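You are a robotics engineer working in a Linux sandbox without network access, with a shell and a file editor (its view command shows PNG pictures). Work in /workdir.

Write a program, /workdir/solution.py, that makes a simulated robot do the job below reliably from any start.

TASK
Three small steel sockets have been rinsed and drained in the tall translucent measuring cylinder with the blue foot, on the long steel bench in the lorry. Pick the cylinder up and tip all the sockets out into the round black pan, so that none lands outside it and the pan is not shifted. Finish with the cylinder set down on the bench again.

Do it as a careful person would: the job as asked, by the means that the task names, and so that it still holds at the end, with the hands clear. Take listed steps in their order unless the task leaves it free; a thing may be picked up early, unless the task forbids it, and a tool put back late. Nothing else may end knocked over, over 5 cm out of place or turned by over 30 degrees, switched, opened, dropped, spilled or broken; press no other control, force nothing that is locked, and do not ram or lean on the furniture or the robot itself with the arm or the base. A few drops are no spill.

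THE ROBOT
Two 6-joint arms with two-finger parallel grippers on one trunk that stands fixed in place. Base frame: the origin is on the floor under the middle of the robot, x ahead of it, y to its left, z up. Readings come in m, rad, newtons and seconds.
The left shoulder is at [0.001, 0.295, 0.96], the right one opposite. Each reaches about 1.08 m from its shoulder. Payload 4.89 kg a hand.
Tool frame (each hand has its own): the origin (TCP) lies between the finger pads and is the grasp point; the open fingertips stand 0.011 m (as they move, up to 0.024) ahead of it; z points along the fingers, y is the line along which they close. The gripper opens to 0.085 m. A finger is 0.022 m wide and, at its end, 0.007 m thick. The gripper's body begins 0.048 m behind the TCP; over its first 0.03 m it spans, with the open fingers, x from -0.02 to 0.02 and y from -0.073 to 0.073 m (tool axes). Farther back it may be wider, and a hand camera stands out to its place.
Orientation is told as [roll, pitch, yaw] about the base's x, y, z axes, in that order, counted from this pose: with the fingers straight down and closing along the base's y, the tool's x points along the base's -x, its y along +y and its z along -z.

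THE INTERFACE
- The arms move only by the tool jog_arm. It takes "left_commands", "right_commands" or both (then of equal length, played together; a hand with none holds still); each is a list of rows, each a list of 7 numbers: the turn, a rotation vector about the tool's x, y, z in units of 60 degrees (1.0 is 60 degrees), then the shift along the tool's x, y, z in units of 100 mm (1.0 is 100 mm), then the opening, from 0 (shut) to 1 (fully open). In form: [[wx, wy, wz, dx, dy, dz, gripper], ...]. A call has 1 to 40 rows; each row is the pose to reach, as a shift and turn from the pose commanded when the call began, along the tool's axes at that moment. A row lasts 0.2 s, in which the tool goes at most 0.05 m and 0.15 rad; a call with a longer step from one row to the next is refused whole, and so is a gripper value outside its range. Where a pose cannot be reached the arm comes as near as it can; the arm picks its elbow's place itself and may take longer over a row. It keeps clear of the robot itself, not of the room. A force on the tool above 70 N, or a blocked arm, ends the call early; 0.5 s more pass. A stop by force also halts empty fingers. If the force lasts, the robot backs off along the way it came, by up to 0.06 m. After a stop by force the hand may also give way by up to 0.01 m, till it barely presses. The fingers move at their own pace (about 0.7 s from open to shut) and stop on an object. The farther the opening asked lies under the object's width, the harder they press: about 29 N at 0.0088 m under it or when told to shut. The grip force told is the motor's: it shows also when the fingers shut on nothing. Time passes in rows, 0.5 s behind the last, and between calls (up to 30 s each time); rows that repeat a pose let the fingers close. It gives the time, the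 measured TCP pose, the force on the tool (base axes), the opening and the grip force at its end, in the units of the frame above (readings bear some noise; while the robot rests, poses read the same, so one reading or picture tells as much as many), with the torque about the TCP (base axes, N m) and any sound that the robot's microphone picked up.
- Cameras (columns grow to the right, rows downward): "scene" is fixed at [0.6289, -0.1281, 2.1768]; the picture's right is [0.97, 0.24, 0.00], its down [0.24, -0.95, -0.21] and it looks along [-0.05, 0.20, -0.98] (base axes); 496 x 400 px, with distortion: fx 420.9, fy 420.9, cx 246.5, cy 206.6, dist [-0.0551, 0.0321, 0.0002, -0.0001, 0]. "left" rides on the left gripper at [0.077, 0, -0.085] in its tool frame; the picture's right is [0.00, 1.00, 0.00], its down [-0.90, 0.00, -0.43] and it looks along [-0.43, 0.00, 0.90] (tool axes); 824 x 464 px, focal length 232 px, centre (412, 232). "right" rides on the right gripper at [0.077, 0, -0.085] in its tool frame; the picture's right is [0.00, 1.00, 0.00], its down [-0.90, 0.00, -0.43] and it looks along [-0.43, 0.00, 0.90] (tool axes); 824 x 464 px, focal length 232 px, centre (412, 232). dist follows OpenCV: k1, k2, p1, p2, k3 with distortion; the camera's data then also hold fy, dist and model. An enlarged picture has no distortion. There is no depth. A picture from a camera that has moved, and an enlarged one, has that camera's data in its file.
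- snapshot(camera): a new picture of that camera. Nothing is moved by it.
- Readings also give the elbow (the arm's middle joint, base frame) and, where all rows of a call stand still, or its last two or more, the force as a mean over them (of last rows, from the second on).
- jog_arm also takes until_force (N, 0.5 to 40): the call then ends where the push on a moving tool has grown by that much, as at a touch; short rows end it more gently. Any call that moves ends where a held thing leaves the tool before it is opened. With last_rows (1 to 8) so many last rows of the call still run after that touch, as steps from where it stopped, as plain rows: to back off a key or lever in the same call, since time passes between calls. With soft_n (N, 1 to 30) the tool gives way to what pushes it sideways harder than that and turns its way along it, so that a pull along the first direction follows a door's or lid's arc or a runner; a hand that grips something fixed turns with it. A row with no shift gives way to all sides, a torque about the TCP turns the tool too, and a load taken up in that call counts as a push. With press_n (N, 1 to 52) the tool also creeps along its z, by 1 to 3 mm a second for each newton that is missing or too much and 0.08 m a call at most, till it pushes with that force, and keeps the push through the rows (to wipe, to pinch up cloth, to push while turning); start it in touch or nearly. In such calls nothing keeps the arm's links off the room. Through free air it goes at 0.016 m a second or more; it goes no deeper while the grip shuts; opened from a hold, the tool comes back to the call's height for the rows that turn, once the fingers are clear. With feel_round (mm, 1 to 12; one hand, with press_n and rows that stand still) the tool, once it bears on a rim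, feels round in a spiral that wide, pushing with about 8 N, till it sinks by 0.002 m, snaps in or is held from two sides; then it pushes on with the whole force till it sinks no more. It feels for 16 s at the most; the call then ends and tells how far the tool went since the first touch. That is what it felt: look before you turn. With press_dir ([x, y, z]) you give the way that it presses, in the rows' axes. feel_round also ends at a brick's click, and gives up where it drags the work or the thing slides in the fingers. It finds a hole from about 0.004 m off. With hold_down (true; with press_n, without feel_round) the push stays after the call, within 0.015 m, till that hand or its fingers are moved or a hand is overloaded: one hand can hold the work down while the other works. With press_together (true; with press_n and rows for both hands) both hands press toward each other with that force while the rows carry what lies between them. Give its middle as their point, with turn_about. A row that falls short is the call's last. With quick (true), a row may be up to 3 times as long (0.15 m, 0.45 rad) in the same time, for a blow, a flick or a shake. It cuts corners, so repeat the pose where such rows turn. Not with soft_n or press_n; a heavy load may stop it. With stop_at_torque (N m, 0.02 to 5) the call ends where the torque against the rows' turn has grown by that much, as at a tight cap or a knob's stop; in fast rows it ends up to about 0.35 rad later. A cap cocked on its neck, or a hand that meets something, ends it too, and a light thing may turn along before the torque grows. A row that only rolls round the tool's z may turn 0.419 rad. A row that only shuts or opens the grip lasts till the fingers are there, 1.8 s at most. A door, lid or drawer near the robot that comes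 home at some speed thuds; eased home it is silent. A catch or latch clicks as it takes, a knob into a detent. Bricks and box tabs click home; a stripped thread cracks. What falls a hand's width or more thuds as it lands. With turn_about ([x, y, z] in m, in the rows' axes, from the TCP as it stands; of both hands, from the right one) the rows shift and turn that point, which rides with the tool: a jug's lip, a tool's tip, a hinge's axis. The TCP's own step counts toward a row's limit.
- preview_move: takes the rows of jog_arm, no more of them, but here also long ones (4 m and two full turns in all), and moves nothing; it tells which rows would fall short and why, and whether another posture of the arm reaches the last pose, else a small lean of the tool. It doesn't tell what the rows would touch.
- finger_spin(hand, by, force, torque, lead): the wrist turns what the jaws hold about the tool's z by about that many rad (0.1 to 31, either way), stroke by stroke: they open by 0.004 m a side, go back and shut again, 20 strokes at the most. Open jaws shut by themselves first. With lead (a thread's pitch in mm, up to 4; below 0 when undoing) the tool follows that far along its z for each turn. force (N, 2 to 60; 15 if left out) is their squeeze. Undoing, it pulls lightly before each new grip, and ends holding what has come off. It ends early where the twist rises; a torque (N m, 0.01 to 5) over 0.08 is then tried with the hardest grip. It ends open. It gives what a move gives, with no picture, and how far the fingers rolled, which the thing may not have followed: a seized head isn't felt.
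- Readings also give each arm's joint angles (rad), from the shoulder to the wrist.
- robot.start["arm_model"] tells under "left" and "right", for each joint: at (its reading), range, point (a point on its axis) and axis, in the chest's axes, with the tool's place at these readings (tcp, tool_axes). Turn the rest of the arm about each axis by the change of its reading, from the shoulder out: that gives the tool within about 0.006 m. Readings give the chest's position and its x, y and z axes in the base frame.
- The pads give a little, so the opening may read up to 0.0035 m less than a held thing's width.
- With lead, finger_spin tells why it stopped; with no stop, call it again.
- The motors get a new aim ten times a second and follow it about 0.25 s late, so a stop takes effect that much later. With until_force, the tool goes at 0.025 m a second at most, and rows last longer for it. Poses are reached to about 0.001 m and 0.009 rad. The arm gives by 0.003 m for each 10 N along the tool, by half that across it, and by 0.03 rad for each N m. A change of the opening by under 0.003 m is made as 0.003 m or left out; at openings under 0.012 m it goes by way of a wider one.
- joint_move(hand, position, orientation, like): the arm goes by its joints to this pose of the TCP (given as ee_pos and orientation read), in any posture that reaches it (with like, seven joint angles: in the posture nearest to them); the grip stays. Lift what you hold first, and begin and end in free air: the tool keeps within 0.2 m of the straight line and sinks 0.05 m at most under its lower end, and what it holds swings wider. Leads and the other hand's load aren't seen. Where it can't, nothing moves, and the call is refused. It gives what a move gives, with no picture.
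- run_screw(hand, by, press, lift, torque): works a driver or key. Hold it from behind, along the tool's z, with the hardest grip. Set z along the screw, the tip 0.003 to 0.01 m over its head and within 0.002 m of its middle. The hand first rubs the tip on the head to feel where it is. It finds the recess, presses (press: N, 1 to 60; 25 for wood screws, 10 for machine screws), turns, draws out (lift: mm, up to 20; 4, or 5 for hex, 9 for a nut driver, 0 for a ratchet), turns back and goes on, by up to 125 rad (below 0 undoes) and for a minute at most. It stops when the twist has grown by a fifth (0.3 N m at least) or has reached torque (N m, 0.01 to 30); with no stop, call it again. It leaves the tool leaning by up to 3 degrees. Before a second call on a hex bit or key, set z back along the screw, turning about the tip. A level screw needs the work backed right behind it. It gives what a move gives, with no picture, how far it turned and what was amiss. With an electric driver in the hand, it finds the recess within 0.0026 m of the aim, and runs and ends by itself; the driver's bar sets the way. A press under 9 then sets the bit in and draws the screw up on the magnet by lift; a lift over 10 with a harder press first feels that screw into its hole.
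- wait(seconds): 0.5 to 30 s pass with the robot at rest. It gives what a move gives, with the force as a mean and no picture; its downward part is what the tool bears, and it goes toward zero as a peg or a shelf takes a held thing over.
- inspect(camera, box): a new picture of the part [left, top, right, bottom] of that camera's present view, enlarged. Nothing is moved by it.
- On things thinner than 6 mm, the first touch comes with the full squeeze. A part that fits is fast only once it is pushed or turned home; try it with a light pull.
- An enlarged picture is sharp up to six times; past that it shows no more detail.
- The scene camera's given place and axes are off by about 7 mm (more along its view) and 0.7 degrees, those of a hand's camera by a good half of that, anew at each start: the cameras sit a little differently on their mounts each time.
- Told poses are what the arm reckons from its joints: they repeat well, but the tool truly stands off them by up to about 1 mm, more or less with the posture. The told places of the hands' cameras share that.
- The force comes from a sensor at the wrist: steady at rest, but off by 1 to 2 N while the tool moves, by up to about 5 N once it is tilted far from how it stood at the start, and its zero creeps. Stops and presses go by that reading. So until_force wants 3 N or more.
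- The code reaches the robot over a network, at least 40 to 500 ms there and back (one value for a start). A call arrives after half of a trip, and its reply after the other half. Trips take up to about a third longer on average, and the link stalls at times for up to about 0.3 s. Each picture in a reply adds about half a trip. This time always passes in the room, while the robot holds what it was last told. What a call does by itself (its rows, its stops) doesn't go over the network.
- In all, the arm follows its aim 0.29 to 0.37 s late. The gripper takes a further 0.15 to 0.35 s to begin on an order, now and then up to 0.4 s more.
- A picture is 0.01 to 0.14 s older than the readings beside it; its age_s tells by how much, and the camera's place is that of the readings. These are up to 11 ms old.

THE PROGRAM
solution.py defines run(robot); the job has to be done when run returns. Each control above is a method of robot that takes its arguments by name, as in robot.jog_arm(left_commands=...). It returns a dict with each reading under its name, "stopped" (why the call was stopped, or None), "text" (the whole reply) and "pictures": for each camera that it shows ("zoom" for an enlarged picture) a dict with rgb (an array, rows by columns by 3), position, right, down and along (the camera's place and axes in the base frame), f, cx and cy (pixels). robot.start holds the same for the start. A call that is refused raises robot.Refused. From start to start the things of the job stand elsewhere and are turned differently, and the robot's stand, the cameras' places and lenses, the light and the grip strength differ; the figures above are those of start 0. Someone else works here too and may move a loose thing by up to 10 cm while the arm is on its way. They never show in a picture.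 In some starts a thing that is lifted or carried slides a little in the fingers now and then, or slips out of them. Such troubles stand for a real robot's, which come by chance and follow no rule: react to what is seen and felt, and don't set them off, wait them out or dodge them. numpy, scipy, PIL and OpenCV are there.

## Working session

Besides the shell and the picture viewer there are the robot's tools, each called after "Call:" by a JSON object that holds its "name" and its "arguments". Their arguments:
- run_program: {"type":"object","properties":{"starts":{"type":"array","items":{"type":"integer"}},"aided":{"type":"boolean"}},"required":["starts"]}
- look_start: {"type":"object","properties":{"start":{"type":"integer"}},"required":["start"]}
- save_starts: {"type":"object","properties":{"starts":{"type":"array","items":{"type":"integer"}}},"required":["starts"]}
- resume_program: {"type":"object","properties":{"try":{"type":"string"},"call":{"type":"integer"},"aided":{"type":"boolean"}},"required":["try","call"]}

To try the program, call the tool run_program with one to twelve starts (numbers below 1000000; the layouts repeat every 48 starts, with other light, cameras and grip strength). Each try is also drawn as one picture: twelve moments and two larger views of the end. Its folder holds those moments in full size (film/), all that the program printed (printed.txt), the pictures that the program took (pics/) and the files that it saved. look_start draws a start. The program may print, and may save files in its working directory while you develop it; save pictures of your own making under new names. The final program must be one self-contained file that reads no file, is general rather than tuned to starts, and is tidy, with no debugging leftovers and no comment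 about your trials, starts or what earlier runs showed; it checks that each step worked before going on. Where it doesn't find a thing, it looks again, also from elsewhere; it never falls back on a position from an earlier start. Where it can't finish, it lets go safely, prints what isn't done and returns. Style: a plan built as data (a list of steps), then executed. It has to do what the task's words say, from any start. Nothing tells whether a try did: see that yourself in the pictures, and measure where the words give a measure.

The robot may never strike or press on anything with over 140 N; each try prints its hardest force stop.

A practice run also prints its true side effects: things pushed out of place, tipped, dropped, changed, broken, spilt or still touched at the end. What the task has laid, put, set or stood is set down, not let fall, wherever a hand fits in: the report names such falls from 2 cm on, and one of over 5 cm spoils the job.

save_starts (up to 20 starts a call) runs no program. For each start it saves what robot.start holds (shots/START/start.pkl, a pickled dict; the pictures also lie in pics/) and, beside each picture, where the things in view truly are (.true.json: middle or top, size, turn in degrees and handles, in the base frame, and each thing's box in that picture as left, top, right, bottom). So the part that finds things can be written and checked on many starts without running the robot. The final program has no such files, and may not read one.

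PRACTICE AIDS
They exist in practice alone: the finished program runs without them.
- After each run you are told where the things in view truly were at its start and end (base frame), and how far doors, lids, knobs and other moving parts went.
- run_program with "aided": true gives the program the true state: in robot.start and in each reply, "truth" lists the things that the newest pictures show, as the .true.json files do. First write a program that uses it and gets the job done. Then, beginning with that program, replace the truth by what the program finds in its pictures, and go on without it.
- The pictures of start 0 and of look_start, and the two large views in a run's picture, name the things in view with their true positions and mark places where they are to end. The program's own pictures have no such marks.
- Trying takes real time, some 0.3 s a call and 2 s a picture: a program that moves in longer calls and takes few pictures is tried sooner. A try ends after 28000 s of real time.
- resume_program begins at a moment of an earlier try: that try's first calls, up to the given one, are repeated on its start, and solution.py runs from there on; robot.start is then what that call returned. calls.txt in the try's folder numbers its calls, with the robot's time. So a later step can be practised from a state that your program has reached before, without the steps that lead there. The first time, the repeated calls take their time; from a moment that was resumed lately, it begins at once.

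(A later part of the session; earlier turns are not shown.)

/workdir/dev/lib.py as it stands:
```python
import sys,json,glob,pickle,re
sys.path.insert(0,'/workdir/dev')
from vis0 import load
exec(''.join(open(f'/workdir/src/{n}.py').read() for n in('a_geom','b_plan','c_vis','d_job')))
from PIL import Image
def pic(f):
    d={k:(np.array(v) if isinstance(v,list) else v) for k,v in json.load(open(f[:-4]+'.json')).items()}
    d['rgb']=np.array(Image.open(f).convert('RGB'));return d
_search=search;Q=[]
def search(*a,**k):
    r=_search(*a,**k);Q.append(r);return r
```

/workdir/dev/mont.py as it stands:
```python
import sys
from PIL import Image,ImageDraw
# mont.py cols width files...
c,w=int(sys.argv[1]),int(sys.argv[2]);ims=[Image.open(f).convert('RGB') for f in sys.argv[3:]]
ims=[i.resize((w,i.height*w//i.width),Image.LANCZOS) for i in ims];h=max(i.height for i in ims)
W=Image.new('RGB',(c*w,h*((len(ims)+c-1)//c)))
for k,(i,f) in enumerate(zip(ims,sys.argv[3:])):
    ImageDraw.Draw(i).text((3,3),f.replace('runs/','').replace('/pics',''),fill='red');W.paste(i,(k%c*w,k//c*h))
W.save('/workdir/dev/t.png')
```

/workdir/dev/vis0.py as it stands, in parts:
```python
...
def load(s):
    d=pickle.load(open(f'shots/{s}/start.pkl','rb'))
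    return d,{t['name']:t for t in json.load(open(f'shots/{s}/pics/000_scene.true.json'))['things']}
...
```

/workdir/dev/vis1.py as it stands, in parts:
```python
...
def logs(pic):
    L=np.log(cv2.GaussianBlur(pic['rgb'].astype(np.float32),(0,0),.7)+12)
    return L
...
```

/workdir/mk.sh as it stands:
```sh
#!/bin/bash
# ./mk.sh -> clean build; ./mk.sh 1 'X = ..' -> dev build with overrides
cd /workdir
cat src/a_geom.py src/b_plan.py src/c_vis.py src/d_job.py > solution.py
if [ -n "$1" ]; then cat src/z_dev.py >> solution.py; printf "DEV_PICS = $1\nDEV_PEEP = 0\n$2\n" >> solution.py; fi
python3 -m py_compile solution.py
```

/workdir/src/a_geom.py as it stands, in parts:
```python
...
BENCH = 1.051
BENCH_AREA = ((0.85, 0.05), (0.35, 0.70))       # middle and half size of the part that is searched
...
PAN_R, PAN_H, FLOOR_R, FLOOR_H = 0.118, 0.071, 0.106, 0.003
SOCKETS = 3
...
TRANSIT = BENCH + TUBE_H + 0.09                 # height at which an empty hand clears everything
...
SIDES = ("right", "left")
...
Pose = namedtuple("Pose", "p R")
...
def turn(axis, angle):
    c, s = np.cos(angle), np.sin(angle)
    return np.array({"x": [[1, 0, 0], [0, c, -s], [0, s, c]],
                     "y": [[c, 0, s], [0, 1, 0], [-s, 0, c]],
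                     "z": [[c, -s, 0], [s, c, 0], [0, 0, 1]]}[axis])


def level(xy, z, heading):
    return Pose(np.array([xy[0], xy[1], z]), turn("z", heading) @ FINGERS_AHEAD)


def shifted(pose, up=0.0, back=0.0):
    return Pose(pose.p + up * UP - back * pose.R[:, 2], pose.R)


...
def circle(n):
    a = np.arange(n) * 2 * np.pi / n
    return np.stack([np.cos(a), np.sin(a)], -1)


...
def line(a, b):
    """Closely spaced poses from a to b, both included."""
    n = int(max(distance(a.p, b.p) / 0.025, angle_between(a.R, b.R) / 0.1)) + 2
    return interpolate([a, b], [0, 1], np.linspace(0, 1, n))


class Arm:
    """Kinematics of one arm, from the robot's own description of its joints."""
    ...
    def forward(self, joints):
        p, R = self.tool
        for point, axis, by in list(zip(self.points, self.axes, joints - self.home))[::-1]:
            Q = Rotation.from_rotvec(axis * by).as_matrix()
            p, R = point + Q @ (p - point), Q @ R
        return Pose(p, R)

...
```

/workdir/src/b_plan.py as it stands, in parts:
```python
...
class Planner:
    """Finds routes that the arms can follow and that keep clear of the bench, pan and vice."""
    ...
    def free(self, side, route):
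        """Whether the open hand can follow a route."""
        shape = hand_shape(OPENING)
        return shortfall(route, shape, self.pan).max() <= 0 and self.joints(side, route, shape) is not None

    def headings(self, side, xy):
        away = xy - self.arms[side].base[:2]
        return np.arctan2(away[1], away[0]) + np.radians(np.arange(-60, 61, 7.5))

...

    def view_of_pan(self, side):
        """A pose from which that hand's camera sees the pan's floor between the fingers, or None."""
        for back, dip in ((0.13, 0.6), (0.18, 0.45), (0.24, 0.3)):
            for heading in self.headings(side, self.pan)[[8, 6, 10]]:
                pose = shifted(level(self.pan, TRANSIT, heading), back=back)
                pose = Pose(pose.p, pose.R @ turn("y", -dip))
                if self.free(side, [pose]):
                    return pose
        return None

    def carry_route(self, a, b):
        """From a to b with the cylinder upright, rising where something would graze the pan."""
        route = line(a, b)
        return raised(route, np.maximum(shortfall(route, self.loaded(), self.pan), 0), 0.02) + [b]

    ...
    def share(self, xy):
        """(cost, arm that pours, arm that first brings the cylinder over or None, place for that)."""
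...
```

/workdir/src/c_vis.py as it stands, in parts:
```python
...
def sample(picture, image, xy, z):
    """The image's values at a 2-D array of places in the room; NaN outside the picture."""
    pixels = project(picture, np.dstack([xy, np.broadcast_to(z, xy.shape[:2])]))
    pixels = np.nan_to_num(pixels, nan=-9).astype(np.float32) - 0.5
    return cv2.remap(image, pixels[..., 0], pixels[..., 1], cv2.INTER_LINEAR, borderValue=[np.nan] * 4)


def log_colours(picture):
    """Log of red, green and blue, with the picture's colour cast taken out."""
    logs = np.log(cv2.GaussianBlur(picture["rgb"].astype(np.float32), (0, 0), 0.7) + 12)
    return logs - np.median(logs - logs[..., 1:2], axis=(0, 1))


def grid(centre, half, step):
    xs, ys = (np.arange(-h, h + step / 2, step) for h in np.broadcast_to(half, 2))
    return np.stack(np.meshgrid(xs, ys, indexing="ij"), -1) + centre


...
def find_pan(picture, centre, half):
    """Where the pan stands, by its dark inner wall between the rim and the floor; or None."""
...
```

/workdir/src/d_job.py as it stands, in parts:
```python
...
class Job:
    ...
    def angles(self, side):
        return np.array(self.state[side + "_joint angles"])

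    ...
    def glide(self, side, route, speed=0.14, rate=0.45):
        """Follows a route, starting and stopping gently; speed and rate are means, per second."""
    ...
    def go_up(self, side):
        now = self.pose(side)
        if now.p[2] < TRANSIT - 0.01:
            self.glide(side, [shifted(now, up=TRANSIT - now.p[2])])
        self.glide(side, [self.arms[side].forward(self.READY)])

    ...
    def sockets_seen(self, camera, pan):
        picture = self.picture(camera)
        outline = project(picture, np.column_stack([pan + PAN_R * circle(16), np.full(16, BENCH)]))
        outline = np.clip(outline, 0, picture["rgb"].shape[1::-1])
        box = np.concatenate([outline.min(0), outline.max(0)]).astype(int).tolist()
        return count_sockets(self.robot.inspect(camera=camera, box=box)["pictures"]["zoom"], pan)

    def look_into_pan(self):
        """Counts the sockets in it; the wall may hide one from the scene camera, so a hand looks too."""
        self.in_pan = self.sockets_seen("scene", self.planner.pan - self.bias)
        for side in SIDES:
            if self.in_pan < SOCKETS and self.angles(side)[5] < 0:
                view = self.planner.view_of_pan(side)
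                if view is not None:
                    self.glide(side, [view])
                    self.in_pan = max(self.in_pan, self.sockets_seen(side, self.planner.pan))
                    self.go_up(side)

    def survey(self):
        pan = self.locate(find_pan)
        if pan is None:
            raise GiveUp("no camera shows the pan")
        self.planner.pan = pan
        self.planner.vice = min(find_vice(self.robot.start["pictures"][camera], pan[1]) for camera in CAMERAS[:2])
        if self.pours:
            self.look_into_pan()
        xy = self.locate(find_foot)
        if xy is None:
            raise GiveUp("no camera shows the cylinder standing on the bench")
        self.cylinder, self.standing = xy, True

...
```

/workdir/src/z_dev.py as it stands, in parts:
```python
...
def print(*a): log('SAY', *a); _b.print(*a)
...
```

View /workdir/runs/015_start304/film.png

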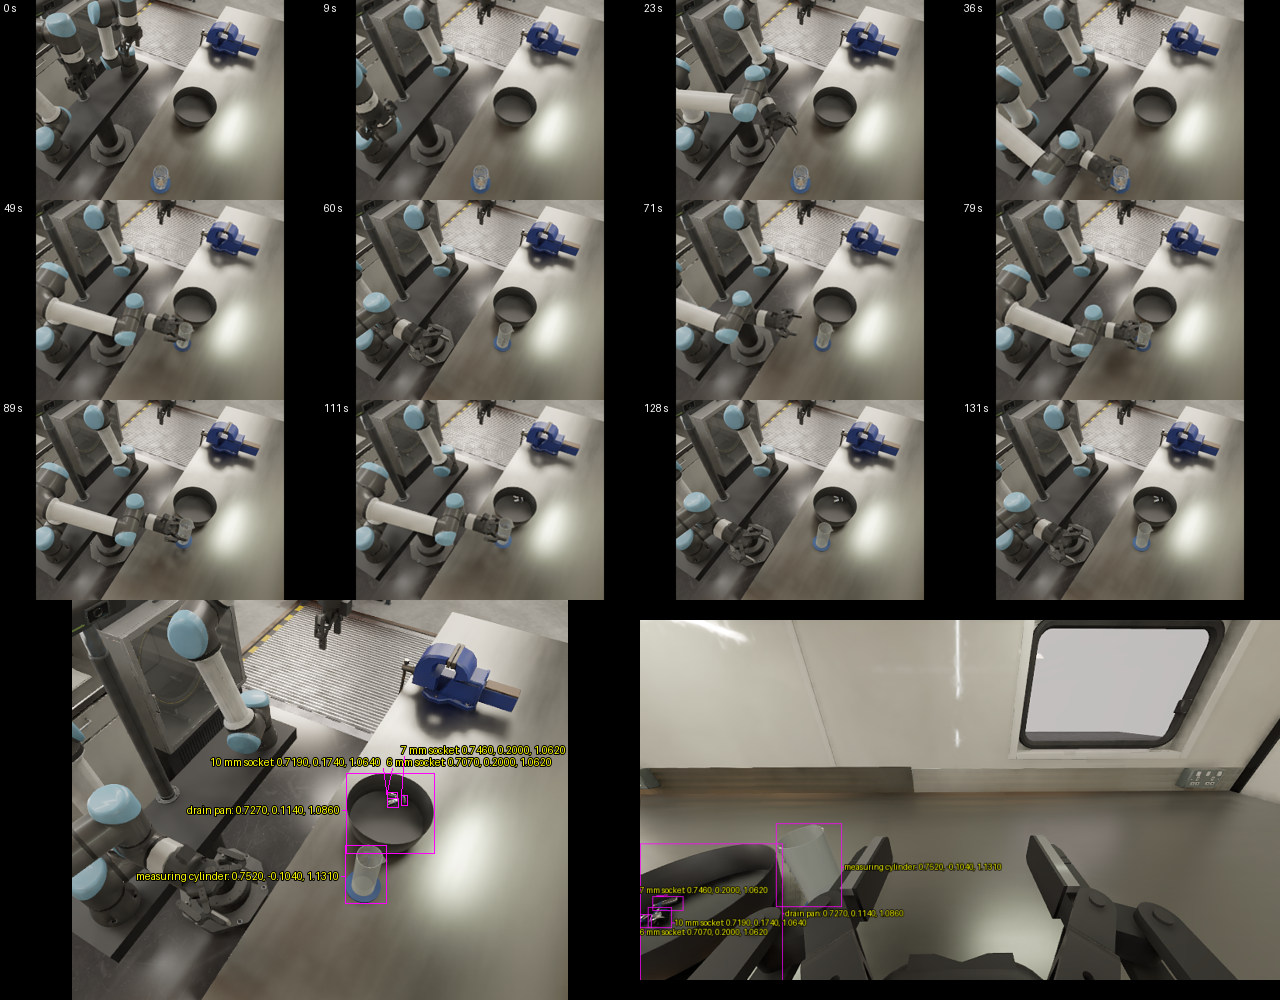

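Call:
{"name": "run_program", "arguments": {"starts": [312,313,314,315,316,317,318,319,320,321,322,323]}}

```text
start 312: the program ran to its end; ended at 77 s after 43 calls; force stops 0; side effects: none; picture: runs/016_start312/film.png
truly, at the start (base frame, m): measuring cylinder middle [0.683, -0.201, 1.131], turned 180.0 degrees; drain pan middle [0.88, 0.107, 1.086], turned 99.0 degrees; 6 mm socket middle [0.692, -0.212, 1.069], turned 180.0 degrees; 7 mm socket middle [0.692, -0.19, 1.069], turned 180.0 degrees; 10 mm socket middle [0.67, -0.201, 1.069], turned 180.0 degrees
truly, at the end (base frame, m): measuring cylinder middle [0.676, -0.201, 1.131], turned -175.0 degrees; drain pan middle [0.88, 0.107, 1.086], turned 99.0 degrees; 6 mm socket middle [0.888, 0.185, 1.061], turned -74.0 degrees; 7 mm socket middle [0.867, 0.17, 1.062], turned 179.0 degrees; 10 mm socket middle [0.824, 0.171, 1.064], turned -54.0 degrees
Done: the sockets lie in the pan and the cylinder stands on the bench.

start 313: the program ran to its end; ended at 86 s after 42 calls; force stops 0; side effects: none; picture: runs/016_start313/film.png
truly, at the start (base frame, m): measuring cylinder middle [0.8, -0.09, 1.131], turned -180.0 degrees; drain pan middle [0.936, 0.425, 1.086], turned 15.0 degrees; 10 mm socket middle [0.787, -0.09, 1.069], turned -180.0 degrees
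truly, at the end (base frame, m): measuring cylinder middle [0.794, -0.086, 1.131], turned 179.0 degrees; drain pan middle [0.936, 0.426, 1.086], turned 15.0 degrees; 6 mm socket middle [0.953, 0.512, 1.061], turned 8.0 degrees; 7 mm socket middle [0.92, 0.494, 1.062], turned -178.0 degrees; 10 mm socket middle [0.901, 0.513, 1.069], turned 163.0 degrees; vice handle middle [0.595, 0.7, 1.084], turned to 0.0 degrees (shut 0.0, open 5400.0); vice jaw middle [0.76, 0.7, 1.132], slid to 0.0 (shut 0.0, open 0.09)
truly, parts that move: vice handle turns from 0 (shut) to 5400 (open) degrees: 0 at the start, 0 to 0 on the way, 0 at the end; vice jaw slides from 0 (shut) to 90 (open) mm: 0 at the start, 0 to 0 on the way, 0 at the end
Done: the sockets lie in the pan and the cylinder stands on the bench.

start 314: the program ran to its end; ended at 158 s after 91 calls; force stops 0; side effects: none; picture: runs/016_start314/film.png
truly, at the start (base frame, m): measuring cylinder middle [0.864, -0.201, 1.131], turned -180.0 degrees; drain pan middle [1.024, 0.253, 1.086], turned 94.0 degrees; 6 mm socket middle [0.873, -0.212, 1.069], turned 180.0 degrees; 7 mm socket middle [0.873, -0.19, 1.069], turned -180.0 degrees; 10 mm socket middle [0.851, -0.201, 1.069], turned -180.0 degrees
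truly, at the end (base frame, m): measuring cylinder middle [0.894, 0.006, 1.131], turned -151.0 degrees; drain pan middle [1.024, 0.254, 1.086], turned 94.0 degrees; 6 mm socket middle [1.102, 0.305, 1.062], turned 30.0 degrees; 7 mm socket middle [1.025, 0.323, 1.062], turned 39.0 degrees; 10 mm socket middle [0.964, 0.302, 1.064], turned 38.0 degrees; vice jaw middle [0.71, 0.75, 1.132], slid to 0.0 (shut 0.0, open 0.09)
truly, parts that move: vice jaw slides from 0 (shut) to 90 (open) mm: 0 at the start, 0 to 0 on the way, 0 at the end
Looking again, because the cylinder has slid down in the fingers.
Done: the sockets lie in the pan and the cylinder stands on the bench.

start 315: the program ran to its end; ended at 139 s after 68 calls; force stops 0; side effects: none; picture: runs/016_start315/film.png
truly, at the start (base frame, m): measuring cylinder middle [0.8, -0.144, 1.131], turned 180.0 degrees; drain pan middle [0.761, 0.282, 1.086], turned -149.0 degrees; 6 mm socket middle [0.809, -0.155, 1.069], turned 180.0 degrees; 7 mm socket middle [0.809, -0.133, 1.069], turned 180.0 degrees; 10 mm socket middle [0.787, -0.144, 1.069], turned 180.0 degrees
truly, at the end (base frame, m): measuring cylinder middle [0.712, 0.07, 1.131], turned -167.0 degrees; drain pan middle [0.761, 0.283, 1.086], turned -149.0 degrees; 6 mm socket middle [0.774, 0.343, 1.062], turned -135.0 degrees; 7 mm socket middle [0.734, 0.31, 1.062], turned -105.0 degrees; 10 mm socket middle [0.731, 0.363, 1.064], turned 125.0 degrees; vice handle middle [0.595, 0.7, 1.084], turned to 0.0 degrees (shut 0.0, open 5400.0); vice jaw middle [0.76, 0.7, 1.132], slid to 0.0 (shut 0.0, open 0.09)
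truly, parts that move: vice handle turns from 0 (shut) to 5400 (open) degrees: 0 at the start, 0 to 0 on the way, 0 at the end; vice jaw slides from 0 (shut) to 90 (open) mm: 0 at the start, 0 to 0 on the way, 0 at the end
Looking again, because the cylinder has slid down in the fingers.
Done: the sockets lie in the pan and the cylinder stands on the bench.

start 316: the program ran to its end; ended at 89 s after 42 calls; force stops 0; side effects: none; picture: runs/016_start316/film.png
truly, at the start (base frame, m): measuring cylinder middle [0.844, -0.151, 1.131], turned 180.0 degrees; drain pan middle [0.739, 0.231, 1.086], turned 36.0 degrees; 6 mm socket middle [0.853, -0.162, 1.069], turned 180.0 degrees; 7 mm socket middle [0.853, -0.14, 1.069], turned 180.0 degrees; 10 mm socket middle [0.831, -0.151, 1.069], turned 180.0 degrees
truly, at the end (base frame, m): measuring cylinder middle [0.84, -0.151, 1.131], turned -180.0 degrees; drain pan middle [0.739, 0.231, 1.086], turned 35.0 degrees; 6 mm socket middle [0.768, 0.215, 1.062], turned 131.0 degrees; 7 mm socket middle [0.733, 0.322, 1.062], turned -102.0 degrees; 10 mm socket middle [0.662, 0.266, 1.064], turned 22.0 degrees
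Done: the sockets lie in the pan and the cylinder stands on the bench.

start 317: the program ran to its end; ended at 166 s after 92 calls; force stops 0; side effects: none; picture: runs/016_start317/film.png
truly, at the start (base frame, m): measuring cylinder middle [0.8, -0.203, 1.131], turned 180.0 degrees; drain pan middle [0.979, 0.165, 1.086], turned -179.0 degrees; 6 mm socket middle [0.809, -0.214, 1.069], turned 180.0 degrees; 7 mm socket middle [0.809, -0.192, 1.069], turned 180.0 degrees; 10 mm socket middle [0.787, -0.203, 1.069], turned 180.0 degrees
truly, at the end (base frame, m): measuring cylinder middle [0.914, -0.05, 1.131], turned -172.0 degrees; drain pan middle [0.979, 0.165, 1.086], turned -179.0 degrees; 6 mm socket middle [1.026, 0.224, 1.062], turned 26.0 degrees; 7 mm socket middle [1.005, 0.237, 1.062], turned -36.0 degrees; 10 mm socket middle [0.973, 0.23, 1.064], turned -168.0 degrees; vice jaw middle [0.76, 0.7, 1.132], slid to 0.0 (shut 0.0, open 0.09)
truly, parts that move: vice handle turns from 0 (shut) to 5400 (open) degrees: 0 at the start, 0 to 0 on the way, 0 at the end; vice jaw slides from 0 (shut) to 90 (open) mm: 0 at the start, 0 to 0 on the way, 0 at the end
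Looking again, because the cylinder has slid down in the fingers.
Looking again, because the cylinder has slid down in the fingers.
Done: the sockets lie in the pan and the cylinder stands on the bench.

start 318: the program ran to its end; ended at 131 s after 66 calls; force stops 0; side effects: none; picture: runs/016_start318/film.png
truly, at the start (base frame, m): measuring cylinder middle [0.975, -0.201, 1.131], turned 180.0 degrees; drain pan middle [0.844, 0.3, 1.086], turned 17.0 degrees; 7 mm socket middle [0.984, -0.19, 1.069], turned 180.0 degrees; 10 mm socket middle [0.962, -0.201, 1.069], turned 180.0 degrees
truly, at the end (base frame, m): measuring cylinder middle [0.886, -0.039, 1.131], turned -171.0 degrees; drain pan middle [0.844, 0.3, 1.086], turned 17.0 degrees; 6 mm socket middle [0.868, 0.343, 1.062], turned -117.0 degrees; 7 mm socket middle [0.857, 0.395, 1.069], turned 140.0 degrees; 10 mm socket middle [0.837, 0.374, 1.064], turned 174.0 degrees
Done: the sockets lie in the pan and the cylinder stands on the bench.

start 319: the program ran to its end; ended at 85 s after 42 calls; force stops 0; side effects: none; picture: runs/016_start319/film.png
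truly, at the start (base frame, m): measuring cylinder middle [0.8, -0.399, 1.131], turned 180.0 degrees; drain pan middle [0.929, 0.058, 1.086], turned -164.0 degrees; 6 mm socket middle [0.809, -0.41, 1.069], turned 180.0 degrees; 7 mm socket middle [0.809, -0.388, 1.069], turned 180.0 degrees; 10 mm socket middle [0.787, -0.399, 1.069], turned 180.0 degrees
truly, at the end (base frame, m): measuring cylinder middle [0.796, -0.399, 1.131], turned 180.0 degrees; drain pan middle [0.928, 0.059, 1.086], turned -164.0 degrees; 6 mm socket middle [0.84, 0.1, 1.061], turned -19.0 degrees; 7 mm socket middle [0.883, 0.102, 1.062], turned 100.0 degrees; 10 mm socket middle [1.006, 0.102, 1.064], turned -3.0 degrees
Done: the sockets lie in the pan and the cylinder stands on the bench.

start 320: the program ran to its end; ended at 92 s after 42 calls; force stops 0; side effects: none; picture: runs/016_start320/film.png
truly, at the start (base frame, m): measuring cylinder middle [0.864, -0.251, 1.131], turned 180.0 degrees; drain pan middle [0.816, 0.259, 1.086], turned 61.0 degrees; 6 mm socket middle [0.873, -0.262, 1.069], turned 180.0 degrees; 10 mm socket middle [0.851, -0.251, 1.069], turned 180.0 degrees
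truly, at the end (base frame, m): measuring cylinder middle [0.859, -0.25, 1.131], turned -179.0 degrees; drain pan middle [0.815, 0.259, 1.086], turned 61.0 degrees; 6 mm socket middle [0.784, 0.327, 1.061], turned -37.0 degrees; 7 mm socket middle [0.766, 0.237, 1.062], turned -82.0 degrees; 10 mm socket middle [0.763, 0.294, 1.064], turned -94.0 degrees
Done: the sockets lie in the pan and the cylinder stands on the bench.

start 321: the program ran to its end; ended at 81 s after 42 calls; force stops 0; side effects: none; picture: runs/016_start321/film.png
truly, at the start (base frame, m): measuring cylinder middle [0.75, -0.362, 1.131], turned 180.0 degrees; drain pan middle [0.762, -0.009, 1.086], turned 94.0 degrees; 6 mm socket middle [0.759, -0.373, 1.069], turned 180.0 degrees; 7 mm socket middle [0.759, -0.351, 1.069], turned 180.0 degrees; 10 mm socket middle [0.737, -0.362, 1.069], turned 180.0 degrees
truly, at the end (base frame, m): measuring cylinder middle [0.746, -0.362, 1.131], turned -173.0 degrees; drain pan middle [0.762, -0.007, 1.086], turned 94.0 degrees; 6 mm socket middle [0.842, 0.038, 1.061], turned -172.0 degrees; 7 mm socket middle [0.76, 0.06, 1.062], turned 169.0 degrees; 10 mm socket middle [0.739, 0.073, 1.064], turned -71.0 degrees; vice handle middle [0.545, 0.7, 1.084], turned to 0.0 degrees (shut 0.0, open 5400.0)
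truly, parts that move: vice handle turns from 0 (shut) to 5400 (open) degrees: 0 at the start, 0 to 0 on the way, 0 at the end
Done: the sockets lie in the pan and the cylinder stands on the bench.

start 322: the program ran to its end; ended at 90 s after 42 calls; force stops 0; side effects: none; picture: runs/016_start322/film.png
truly, at the start (base frame, m): measuring cylinder middle [0.641, -0.201, 1.131], turned 180.0 degrees; drain pan middle [0.876, 0.128, 1.086], turned 30.0 degrees; 6 mm socket middle [0.65, -0.212, 1.069], turned 180.0 degrees; 7 mm socket middle [0.65, -0.19, 1.069], turned 180.0 degrees; 10 mm socket middle [0.628, -0.201, 1.069], turned 180.0 degrees
truly, at the end (base frame, m): measuring cylinder middle [0.639, -0.199, 1.131], turned -180.0 degrees; drain pan middle [0.876, 0.128, 1.086], turned 30.0 degrees; 6 mm socket middle [0.938, 0.191, 1.061], turned -26.0 degrees; 7 mm socket middle [0.915, 0.19, 1.062], turned 110.0 degrees; 10 mm socket middle [0.886, 0.214, 1.064], turned 163.0 degrees; vice jaw middle [0.56, 0.75, 1.132], slid to 0.0 (shut 0.0, open 0.09)
truly, parts that move: vice jaw slides from 0 (shut) to 90 (open) mm: 0 at the start, 0 to 0 on the way, 0 at the end
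Done: the sockets lie in the pan and the cylinder stands on the bench.

start 323: the program ran to its end; ended at 184 s after 86 calls; force stops 0; side effects: none; picture: runs/016_start323/film.png
truly, at the start (base frame, m): measuring cylinder middle [0.75, -0.141, 1.131], turned 180.0 degrees; drain pan middle [0.922, 0.297, 1.086], turned 109.0 degrees; 6 mm socket middle [0.759, -0.152, 1.069], turned 180.0 degrees; 7 mm socket middle [0.759, -0.13, 1.069], turned 180.0 degrees; 10 mm socket middle [0.737, -0.141, 1.069], turned 180.0 degrees
truly, at the end (base frame, m): measuring cylinder middle [0.743, -0.138, 1.131], turned 178.0 degrees; drain pan middle [0.922, 0.297, 1.086], turned 109.0 degrees; 6 mm socket middle [0.933, 0.385, 1.061], turned -121.0 degrees; 7 mm socket middle [0.978, 0.358, 1.062], turned -1.0 degrees; 10 mm socket middle [0.928, 0.369, 1.069], turned 146.0 degrees; vice jaw middle [0.71, 0.7, 1.132], slid to 0.0 (shut 0.0, open 0.09); vice handle middle [0.545, 0.7, 1.084], turned to 0.0 degrees (shut 0.0, open 5400.0)
truly, parts that move: vice handle turns from 0 (shut) to 5400 (open) degrees: 0 at the start, 0 to 0 on the way, 0 at the end; vice jaw slides from 0 (shut) to 90 (open) mm: 0 at the start, 0 to 0 on the way, 0 at the end
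Giving up, because tipping the cylinder again brought no more sockets into view.
Not done: 2 of 3 sockets were seen in the pan.
```

```bash
cd /workdir && ls runs/016_start323/pics/*zoom*.png; python3 dev/mont.py 2 650 runs/016_start323/pics/*zoom*.png; cat dev/count3.py | head -60
```

```text
runs/016_start323/pics/052_zoom.png
runs/016_start323/pics/055_zoom.png
runs/016_start323/pics/100_zoom.png
runs/016_start323/pics/103_zoom.png
exec(open('dev/lib.py').read())
from collections import Counter
D=[]
for r in sorted(glob.glob('runs/009*')+glob.glob('runs/01*')):
    zs=sorted(glob.glob(r+'/pics/*zoom.png'))
    if not zs: continue
    s=pic(sorted(glob.glob(r+'/pics/*scene.png'))[-1]);xy=find_pan(s,*BENCH_AREA)
    zs=zs[:1] if r<'runs/011' else zs[-1:] if r<'runs/012' else zs[-2:]
    for f in zs:
        p=pic(f);pan=xy
        if p['position'][2]<2: pan=np.array(re.findall(r'END survey \[.*?\] \[(.*?)\]',open(r+'/log.txt').read())[-1].split(),float)
        places=grid(pan,PAN_R,.0005);logs=log_colours(p)
        blue=sample(p,logs[...,2]-logs[...,0],places,BENCH+.012)
        inside=(np.linalg.norm(places-pan,axis=-1)<PAN_R)&np.isfinite(blue)
        D.append((f,p['position'][2]<2,np.where(inside,blue-np.median(blue[inside]),0),places))
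def cnt(b,places,thr,k,amin,L):
    m=(b>thr).astype(np.uint8)
    m=cv2.morphologyEx(m,cv2.MORPH_OPEN,np.ones((2,2)))
    j=cv2.dilate(m,cv2.getStructuringElement(cv2.MORPH_ELLIPSE,(k,k)))
    n,lab=cv2.connectedComponents(j);t=0
    for i in range(1,n):
        band=places[(lab==i)&(m>0)]
        if amin<len(band)/4<300: t+=min(3,1+int(np.ptp(band@circle(16).T,axis=0).max()>L))
    return t
for f,h,b,places in D:
    m=(b>.25).astype(np.uint8);m=cv2.morphologyEx(m,cv2.MORPH_OPEN,np.ones((2,2)))
    n,lab=cv2.connectedComponents(cv2.dilate(m,np.ones((4,4))))
    o=sorted([(len(x)//4,int(np.ptp(x@circle(16).T,axis=0).max()*1e3)) for x in (places[(lab==i)&(m>0)] for i in range(1,n)) if len(x)>50],reverse=True)
    if h or len(o)!=3 or o[0][1]>23: print(f[5:17],'hand' if h else '',o)
```

View /workdir/dev/t.png

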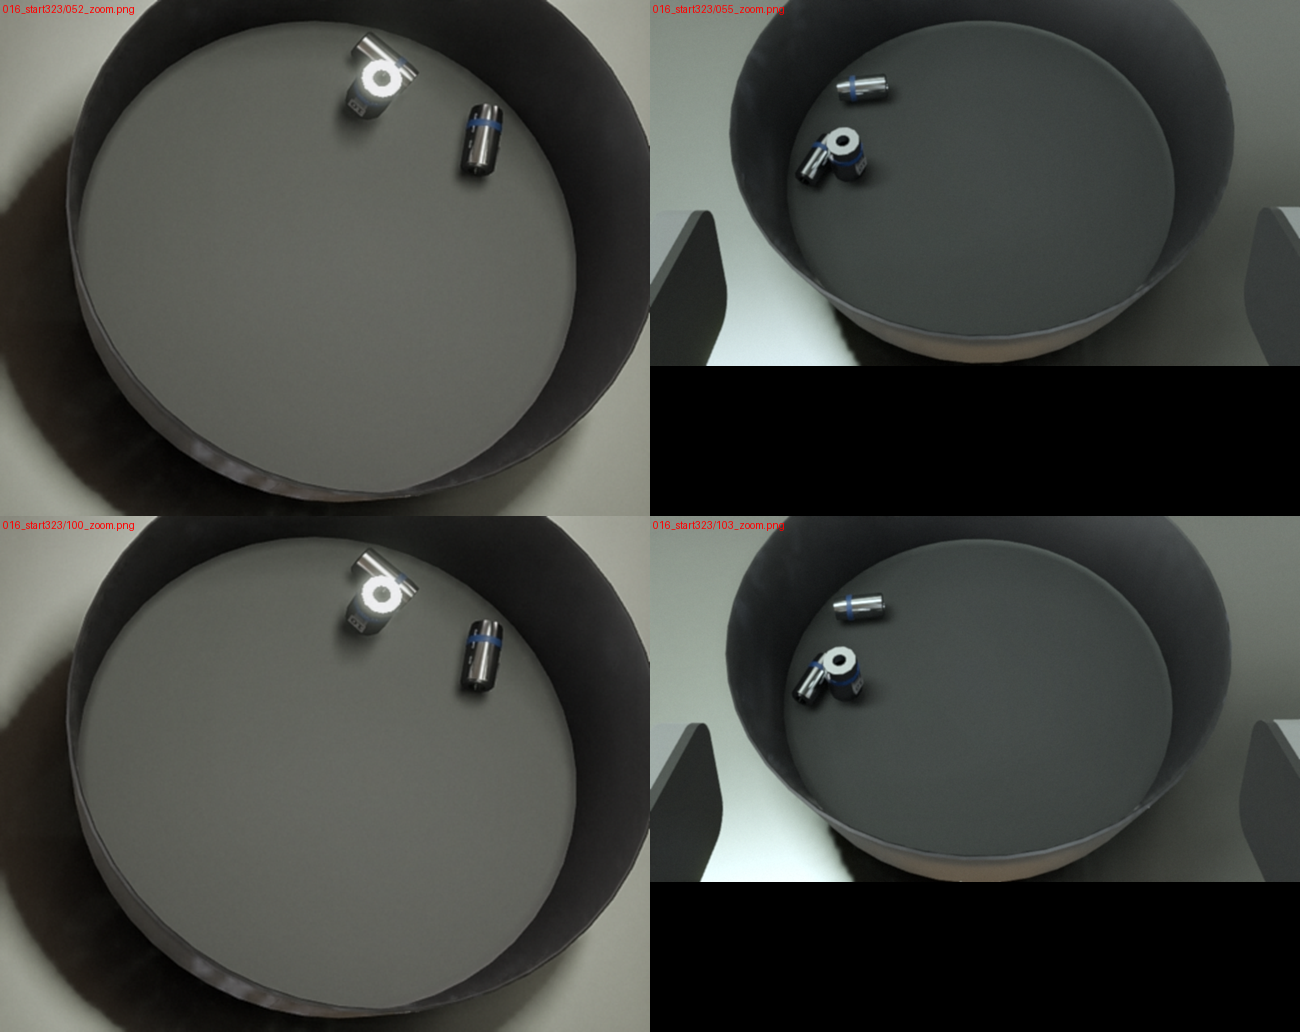

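```bash
cd /workdir && cat > dev/count4.py <<'E'
exec(open('dev/lib.py').read())
for r in sorted(glob.glob('runs/009*')+glob.glob('runs/01*')):
    zs=sorted(glob.glob(r+'/pics/*zoom.png'))
    if not zs: continue
    s=pic(sorted(glob.glob(r+'/pics/*scene.png'))[-1]);xy=find_pan(s,*BENCH_AREA)
    zs=zs[:1] if r<'runs/011' else zs[-1:] if r<'runs/012' else zs[-2:]
    for f in zs:
        p=pic(f);pan=xy;h=p['position'][2]<2
        places=grid(pan,PAN_R,.0005);logs=log_colours(p)
        blue=sample(p,logs[...,2]-logs[...,0],places,BENCH+.012)
        inside=(np.linalg.norm(places-pan,axis=-1)<PAN_R)&np.isfinite(blue)
        m=(inside&(blue>np.median(blue[inside])+.25)).astype(np.uint8);m=cv2.morphologyEx(m,cv2.MORPH_OPEN,np.ones((2,2)))
        n,lab=cv2.connectedComponents(cv2.dilate(m,np.ones((4,4))))
        o=sorted([(int(np.ptp(x@circle(16).T,axis=0).max()*1e3),len(x)//4) for x in (places[(lab==i)&(m>0)] for i in range(1,n)) if len(x)>16],reverse=True)
        if h or len(o)!=3 or o[0][0]>23 or o[-1][0]<12: print(f[5:17],'hand' if h else '',o)
E
python3 dev/count4.py
```

```text
009_start14/  [(22, 82), (14, 78), (6, 9), (3, 9), (3, 7)]
010_start101  [(19, 72), (19, 63), (14, 54), (7, 11), (6, 15)]
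010_start105  [(19, 74), (15, 60), (14, 49), (7, 17)]
010_start113  [(19, 66), (15, 59), (12, 39), (6, 11)]
011_start201  [(15, 54), (14, 54), (13, 43), (4, 12)]
011_start202  [(18, 71), (15, 57), (14, 44), (3, 9)]
011_start204  [(19, 71), (16, 55), (15, 54), (2, 5)]
011_start205  [(20, 80), (16, 55), (14, 47), (2, 5)]
011_start207  [(14, 59)]
011_start208  [(16, 53), (14, 57), (14, 49), (5, 12), (3, 8), (3, 7)]
011_start210  [(17, 47), (15, 60), (13, 41), (5, 7)]
012_start212 hand [(14, 45), (13, 37), (12, 40), (4, 14)]
012_start213 hand [(24, 86), (18, 65), (16, 68), (3, 10), (2, 6)]
012_start214 hand [(22, 70), (17, 74), (16, 67)]
012_start215  [(19, 59), (16, 58), (14, 52), (3, 7)]
012_start215 hand [(22, 69), (20, 66), (16, 58)]
012_start216 hand [(21, 87), (14, 64), (14, 53), (8, 28)]
012_start217 hand [(17, 56), (14, 56), (14, 53), (7, 28), (5, 14), (2, 5)]
012_start218  [(20, 77), (15, 50), (13, 49), (2, 5)]
012_start218 hand [(20, 70), (19, 83), (19, 61)]
012_start219  [(29, 110), (19, 53)]
012_start219 hand [(32, 117), (8, 30), (3, 7)]
012_start220  [(15, 59), (15, 49), (11, 28), (5, 11)]
012_start220 hand [(25, 94), (14, 52)]
012_start221 hand [(18, 64), (15, 48), (10, 31), (9, 34), (8, 17)]
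012_start222  [(19, 72), (15, 44), (14, 52), (7, 20), (7, 19)]
012_start222 hand [(23, 87), (21, 71), (20, 74), (8, 32), (3, 11)]
012_start223 hand [(24, 88), (21, 74), (21, 73)]
013_start224  [(20, 70), (16, 56), (12, 39), (8, 30), (4, 17)]
013_start225  [(19, 81), (16, 60), (14, 57), (8, 25), (3, 7), (2, 5)]
013_start226  [(19, 73), (15, 62), (13, 58), (3, 6), (2, 4)]
013_start228  [(19, 78), (16, 56), (14, 46), (6, 14)]
013_start229  [(18, 67), (15, 66), (15, 53), (6, 15), (2, 7), (2, 4)]
013_start231  [(14, 59), (13, 37), (11, 41), (5, 16)]
013_start232 hand [(24, 87), (18, 59), (14, 61), (8, 17)]
013_start233  [(32, 116), (18, 74)]
013_start235  [(15, 51), (13, 37), (9, 31), (6, 21)]
013_start235 hand [(21, 87), (13, 53), (13, 40)]
014_start203  [(21, 65), (15, 64), (13, 61), (6, 8)]
014_start208  [(19, 67), (15, 46), (13, 54), (4, 8)]
014_start211  [(18, 45), (14, 56), (14, 52), (6, 10)]
014_start212  [(18, 78), (15, 56), (13, 63), (3, 6)]
014_start223  [(22, 72), (15, 59), (14, 65), (7, 27)]
014_start237  [(20, 80), (16, 58), (15, 47), (2, 5)]
014_start239  [(16, 60), (11, 42), (5, 14), (3, 5)]
014_start239 hand [(33, 169), (18, 78)]
015_start300  [(20, 71), (18, 54), (13, 41), (2, 4)]
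015_start301  [(19, 76), (15, 57), (15, 55), (2, 6)]
015_start302  [(20, 75), (19, 77), (18, 62), (4, 18)]
015_start303  [(18, 73), (16, 55), (15, 68), (3, 8)]
015_start304  [(42, 147), (17, 74)]
015_start306  [(17, 62), (16, 54), (14, 43), (2, 4)]
015_start307  [(18, 55), (15, 56), (14, 47), (3, 5)]
015_start308  [(33, 149), (15, 53)]
015_start311  [(19, 70), (15, 59), (14, 59), (4, 8)]
016_start313  [(16, 47), (14, 56), (13, 51), (3, 6), (2, 6)]
016_start314  [(20, 58), (17, 54), (15, 47), (4, 6)]
016_start317  [(19, 72), (14, 50), (14, 44), (4, 9)]
016_start318  [(19, 81), (17, 56), (15, 76), (5, 22), (5, 5), (3, 10)]
016_start321  [(21, 84), (15, 64), (14, 56), (7, 25), (3, 7)]
016_start322  [(28, 127), (19, 82), (5, 14)]
016_start323  [(15, 60)]
016_start323 hand [(19, 64), (18, 75), (8, 29)]
```

```bash
cd /workdir && python3 - <<'E'
s=open('src/b_plan.py').read()
old=s[s.index('    def view_of_pan'):s.index('    def carry_route')]
new='''    def views_of_pan(self, side, start):
        """Poses, reached straight from `start`, that show the pan's floor to that hand's camera from several sides."""
        views = []
        for heading in self.headings(side, self.pan)[[8, 2, 14, 5, 11]]:
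            for back, dip in ((0.13, 0.6), (0.18, 0.45), (0.24, 0.3)):
                pose = shifted(level(self.pan, TRANSIT, heading), back=back)
                pose = Pose(pose.p, pose.R @ turn("y", -dip))
                if self.free(side, line(start, pose)):
                    views.append(pose)
                    break
        return views[:3]

'''
s=s.replace(old,new);open('src/b_plan.py','w').write(s)
s=open('src/d_job.py').read()
old=s[s.index('    def look_into_pan'):s.index('    def survey')]
new='''    def look_into_pan(self):
        """Counts the sockets in it; the wall or a socket may hide another, so the hands look too if need be."""
        self.in_pan = self.sockets_seen("scene", self.planner.pan - self.bias)
        for side in [side for side in SIDES if self.angles(side)[5] < 0]:
            for view in self.planner.views_of_pan(side, self.pose(side)):
                if self.in_pan >= SOCKETS:
                    return
                self.glide(side, [view])
                self.in_pan = max(self.in_pan, self.sockets_seen(side, self.planner.pan))
                self.go_up(side)

'''
s=s.replace(old,new);open('src/d_job.py','w').write(s)
E
cat dev/peep.py; cat dev/plan_t3.py | head -30
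```

```text
exec(open('dev/lib.py').read())
o=[]
for s in range(48):
    d,T=load(s);P=Planner({h:Arm(d['arm_model'][h],np.array(d['chest position'])) for h in SIDES})
    P.pan=np.array(T['drain pan']['centre'][:2]);c=np.array(T['measuring cylinder']['centre'][:2]);P.vice=.62 if s not in(11,20) else .72
    side=P.share(c)[1];v=P.view_of_pan(side);o.append(None if v is None else round(v.R[2,2],2))
print(*o)
exec(open('dev/lib.py').read())
rng=np.random.default_rng(0);bad=[];ml=[];n=0
for s in range(48):
    d,T=load(s);P=Planner({h:Arm(d['arm_model'][h],np.array(d['chest position'])) for h in SIDES})
    pan=np.array(T['drain pan']['centre'][:2]);c=np.array(T['measuring cylinder']['centre'][:2]);P.vice=.62 if s not in(11,20) else .72
    P.pan=pan;cost,side,other,spot=P.share(c);r=P.pour_route(P.pour(side,spot)[1]);ml.append((s,round(cost,1),int(P.may_leave(side,r[0]))))
    for k in range(4):
        a=rng.uniform(0,7);v=rng.uniform(.05,.1)*np.array([np.cos(a),np.sin(a)])
        P.pan=pan+v*(k%2);cc=c+v*(1-k%2)
        if distance(P.pan,cc)<.18: continue
        n+=1
        if not np.isfinite(P.share(cc)[0]): bad.append((s,k%2,cc.round(2).tolist(),P.pan.round(2).tolist()))
print(max(m[1] for m in ml),[m for m in ml if not m[2]]);print(n,*bad,sep='\n')
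```

```bash
cd /workdir && cat > dev/peep.py <<'E'
exec(open('dev/lib.py').read())
o=[]
for s in range(48):
    d,T=load(s);P=Planner({h:Arm(d['arm_model'][h],np.array(d['chest position'])) for h in SIDES})
    P.pan=np.array(T['drain pan']['centre'][:2]);c=np.array(T['measuring cylinder']['centre'][:2]);P.vice=.62 if s not in(11,20) else .72
    side=P.share(c)[1];V=P.views_of_pan(side,P.arms[side].forward(Job.READY))
    print(s,side[0],P.pan,[(int(np.degrees(np.arctan2(v.R[1,2],v.R[0,2]))),round(float(v.R[2,2]),1)) for v in V])
E
python3 dev/peep.py
sed -i 's/Job.sockets_seen = lambda self, camera, pan: .*/Job.sockets_seen = lambda self, camera, pan: old(self, camera, pan) * 0\n        globals()["POURS"] = 1/' src/z_dev.py; tail -6 src/z_dev.py; ./mk.sh 0 'DEV_PEEP = 1'
```

```text
0 l [0.821 0.155] [(-19, -0.4), (3, -0.4)]
1 l [0.795 0.439] [(1, -0.4), (23, -0.6)]
2 l [0.774 0.264] [(-12, -0.6), (10, -0.6)]
3 l [0.775 0.225] [(-15, -0.6), (7, -0.6)]
4 l [0.951 0.14 ] [(-17, -0.4), (5, -0.3)]
5 r [0.734 0.237] [(44, -0.4), (21, -0.3), (66, -0.3)]
6 l [0.876 0.34 ] [(-5, -0.4), (16, -0.4)]
7 r [0.883 0.061] [(30, -0.4), (7, -0.3), (52, -0.3)]
8 r [0.805 0.074] [(33, -0.4), (11, -0.4), (56, -0.3)]
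9 r [0.894 0.127] [(33, -0.3), (10, -0.3), (55, -0.3)]
10 l [0.93 0.21] [(-13, -0.4), (8, -0.4)]
11 l [0.729 0.425] [(0, -0.6), (22, -0.6)]
12 l [0.986 0.329] [(-5, -0.4), (16, -0.3)]
13 r [ 0.917 -0.007] [(25, -0.4), (3, -0.3), (48, -0.3)]
14 r [0.828 0.22 ] [(39, -0.3), (17, -0.3), (62, -0.3)]
15 l [0.943 0.067] [(-21, -0.4), (-44, -0.3), (0, -0.3)]
16 r [0.727 0.113] [(38, -0.4), (16, -0.4), (61, -0.3)]
17 r [0.762 0.257] [(43, -0.4), (21, -0.3), (66, -0.3)]
18 r [0.889 0.044] [(29, -0.4), (6, -0.3), (51, -0.3)]
19 r [0.846 0.183] [(37, -0.3), (15, -0.3), (60, -0.3)]
20 l [0.824 0.475] [(4, -0.6), (49, -0.3), (26, -0.4)]
21 l [1.006 0.109] [(-18, -0.3), (-40, -0.3), (4, -0.3)]
22 l [0.967 0.306] [(-7, -0.4), (15, -0.4)]
23 r [0.867 0.072] [(31, -0.4), (8, -0.3), (53, -0.3)]
24 r [0.88  0.107] [(32, -0.4), (10, -0.3), (55, -0.3)]
25 l [0.936 0.425] [(0, -0.3), (22, -0.4)]
26 l [1.024 0.253] [(-9, -0.3), (12, -0.3)]
27 l [0.761 0.282] [(-11, -0.6), (11, -0.6)]
28 r [0.739 0.231] [(43, -0.4), (21, -0.3), (66, -0.3)]
29 l [0.979 0.165] [(-15, -0.4), (6, -0.3)]
30 l [0.844 0.3  ] [(-8, -0.6), (13, -0.4)]
31 r [0.929 0.058] [(28, -0.3), (6, -0.3), (51, -0.3)]
32 r [0.816 0.259] [(41, -0.3), (19, -0.3)]
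33 r [ 0.762 -0.009] [(30, -0.4), (7, -0.4), (52, -0.3)]
34 l [0.876 0.128] [(-19, -0.4), (2, -0.4)]
35 l [0.922 0.297] [(-8, -0.4), (14, -0.4)]
36 r [0.91  0.034] [(28, -0.4), (5, -0.3), (50, -0.3)]
37 r [ 0.744 -0.026] [(29, -0.6), (7, -0.4), (52, -0.4)]
38 l [0.96  0.345] [(-4, -0.4), (17, -0.4)]
39 l [0.873 0.179] [(-16, -0.4), (5, -0.4)]
40 r [0.72  0.129] [(39, -0.4), (17, -0.4), (62, -0.3)]
41 r [0.719 0.135] [(40, -0.4), (17, -0.4), (62, -0.3)]
42 l [0.964 0.343] [(-4, -0.4), (17, -0.4)]
43 r [0.729 0.212] [(43, -0.4), (20, -0.4), (65, -0.3)]
44 l [1.025 0.247] [(-10, -0.3), (12, -0.3)]
45 r [0.762 0.097] [(36, -0.4), (13, -0.4), (58, -0.3)]
46 l [0.928 0.121] [(-19, -0.4), (3, -0.4)]
47 l [0.838 0.175] [(-17, -0.4), (5, -0.4)]
    for n in ('survey', 'approach', 'pick_up', 'tip', 'bring_to', 'set_down', 'withdraw'): _step(n)
    if DEV_PEEP:
        old = Job.sockets_seen
        Job.sockets_seen = lambda self, camera, pan: old(self, camera, pan) * 0
        globals()["POURS"] = 1
    _run(_Spy(robot))
```

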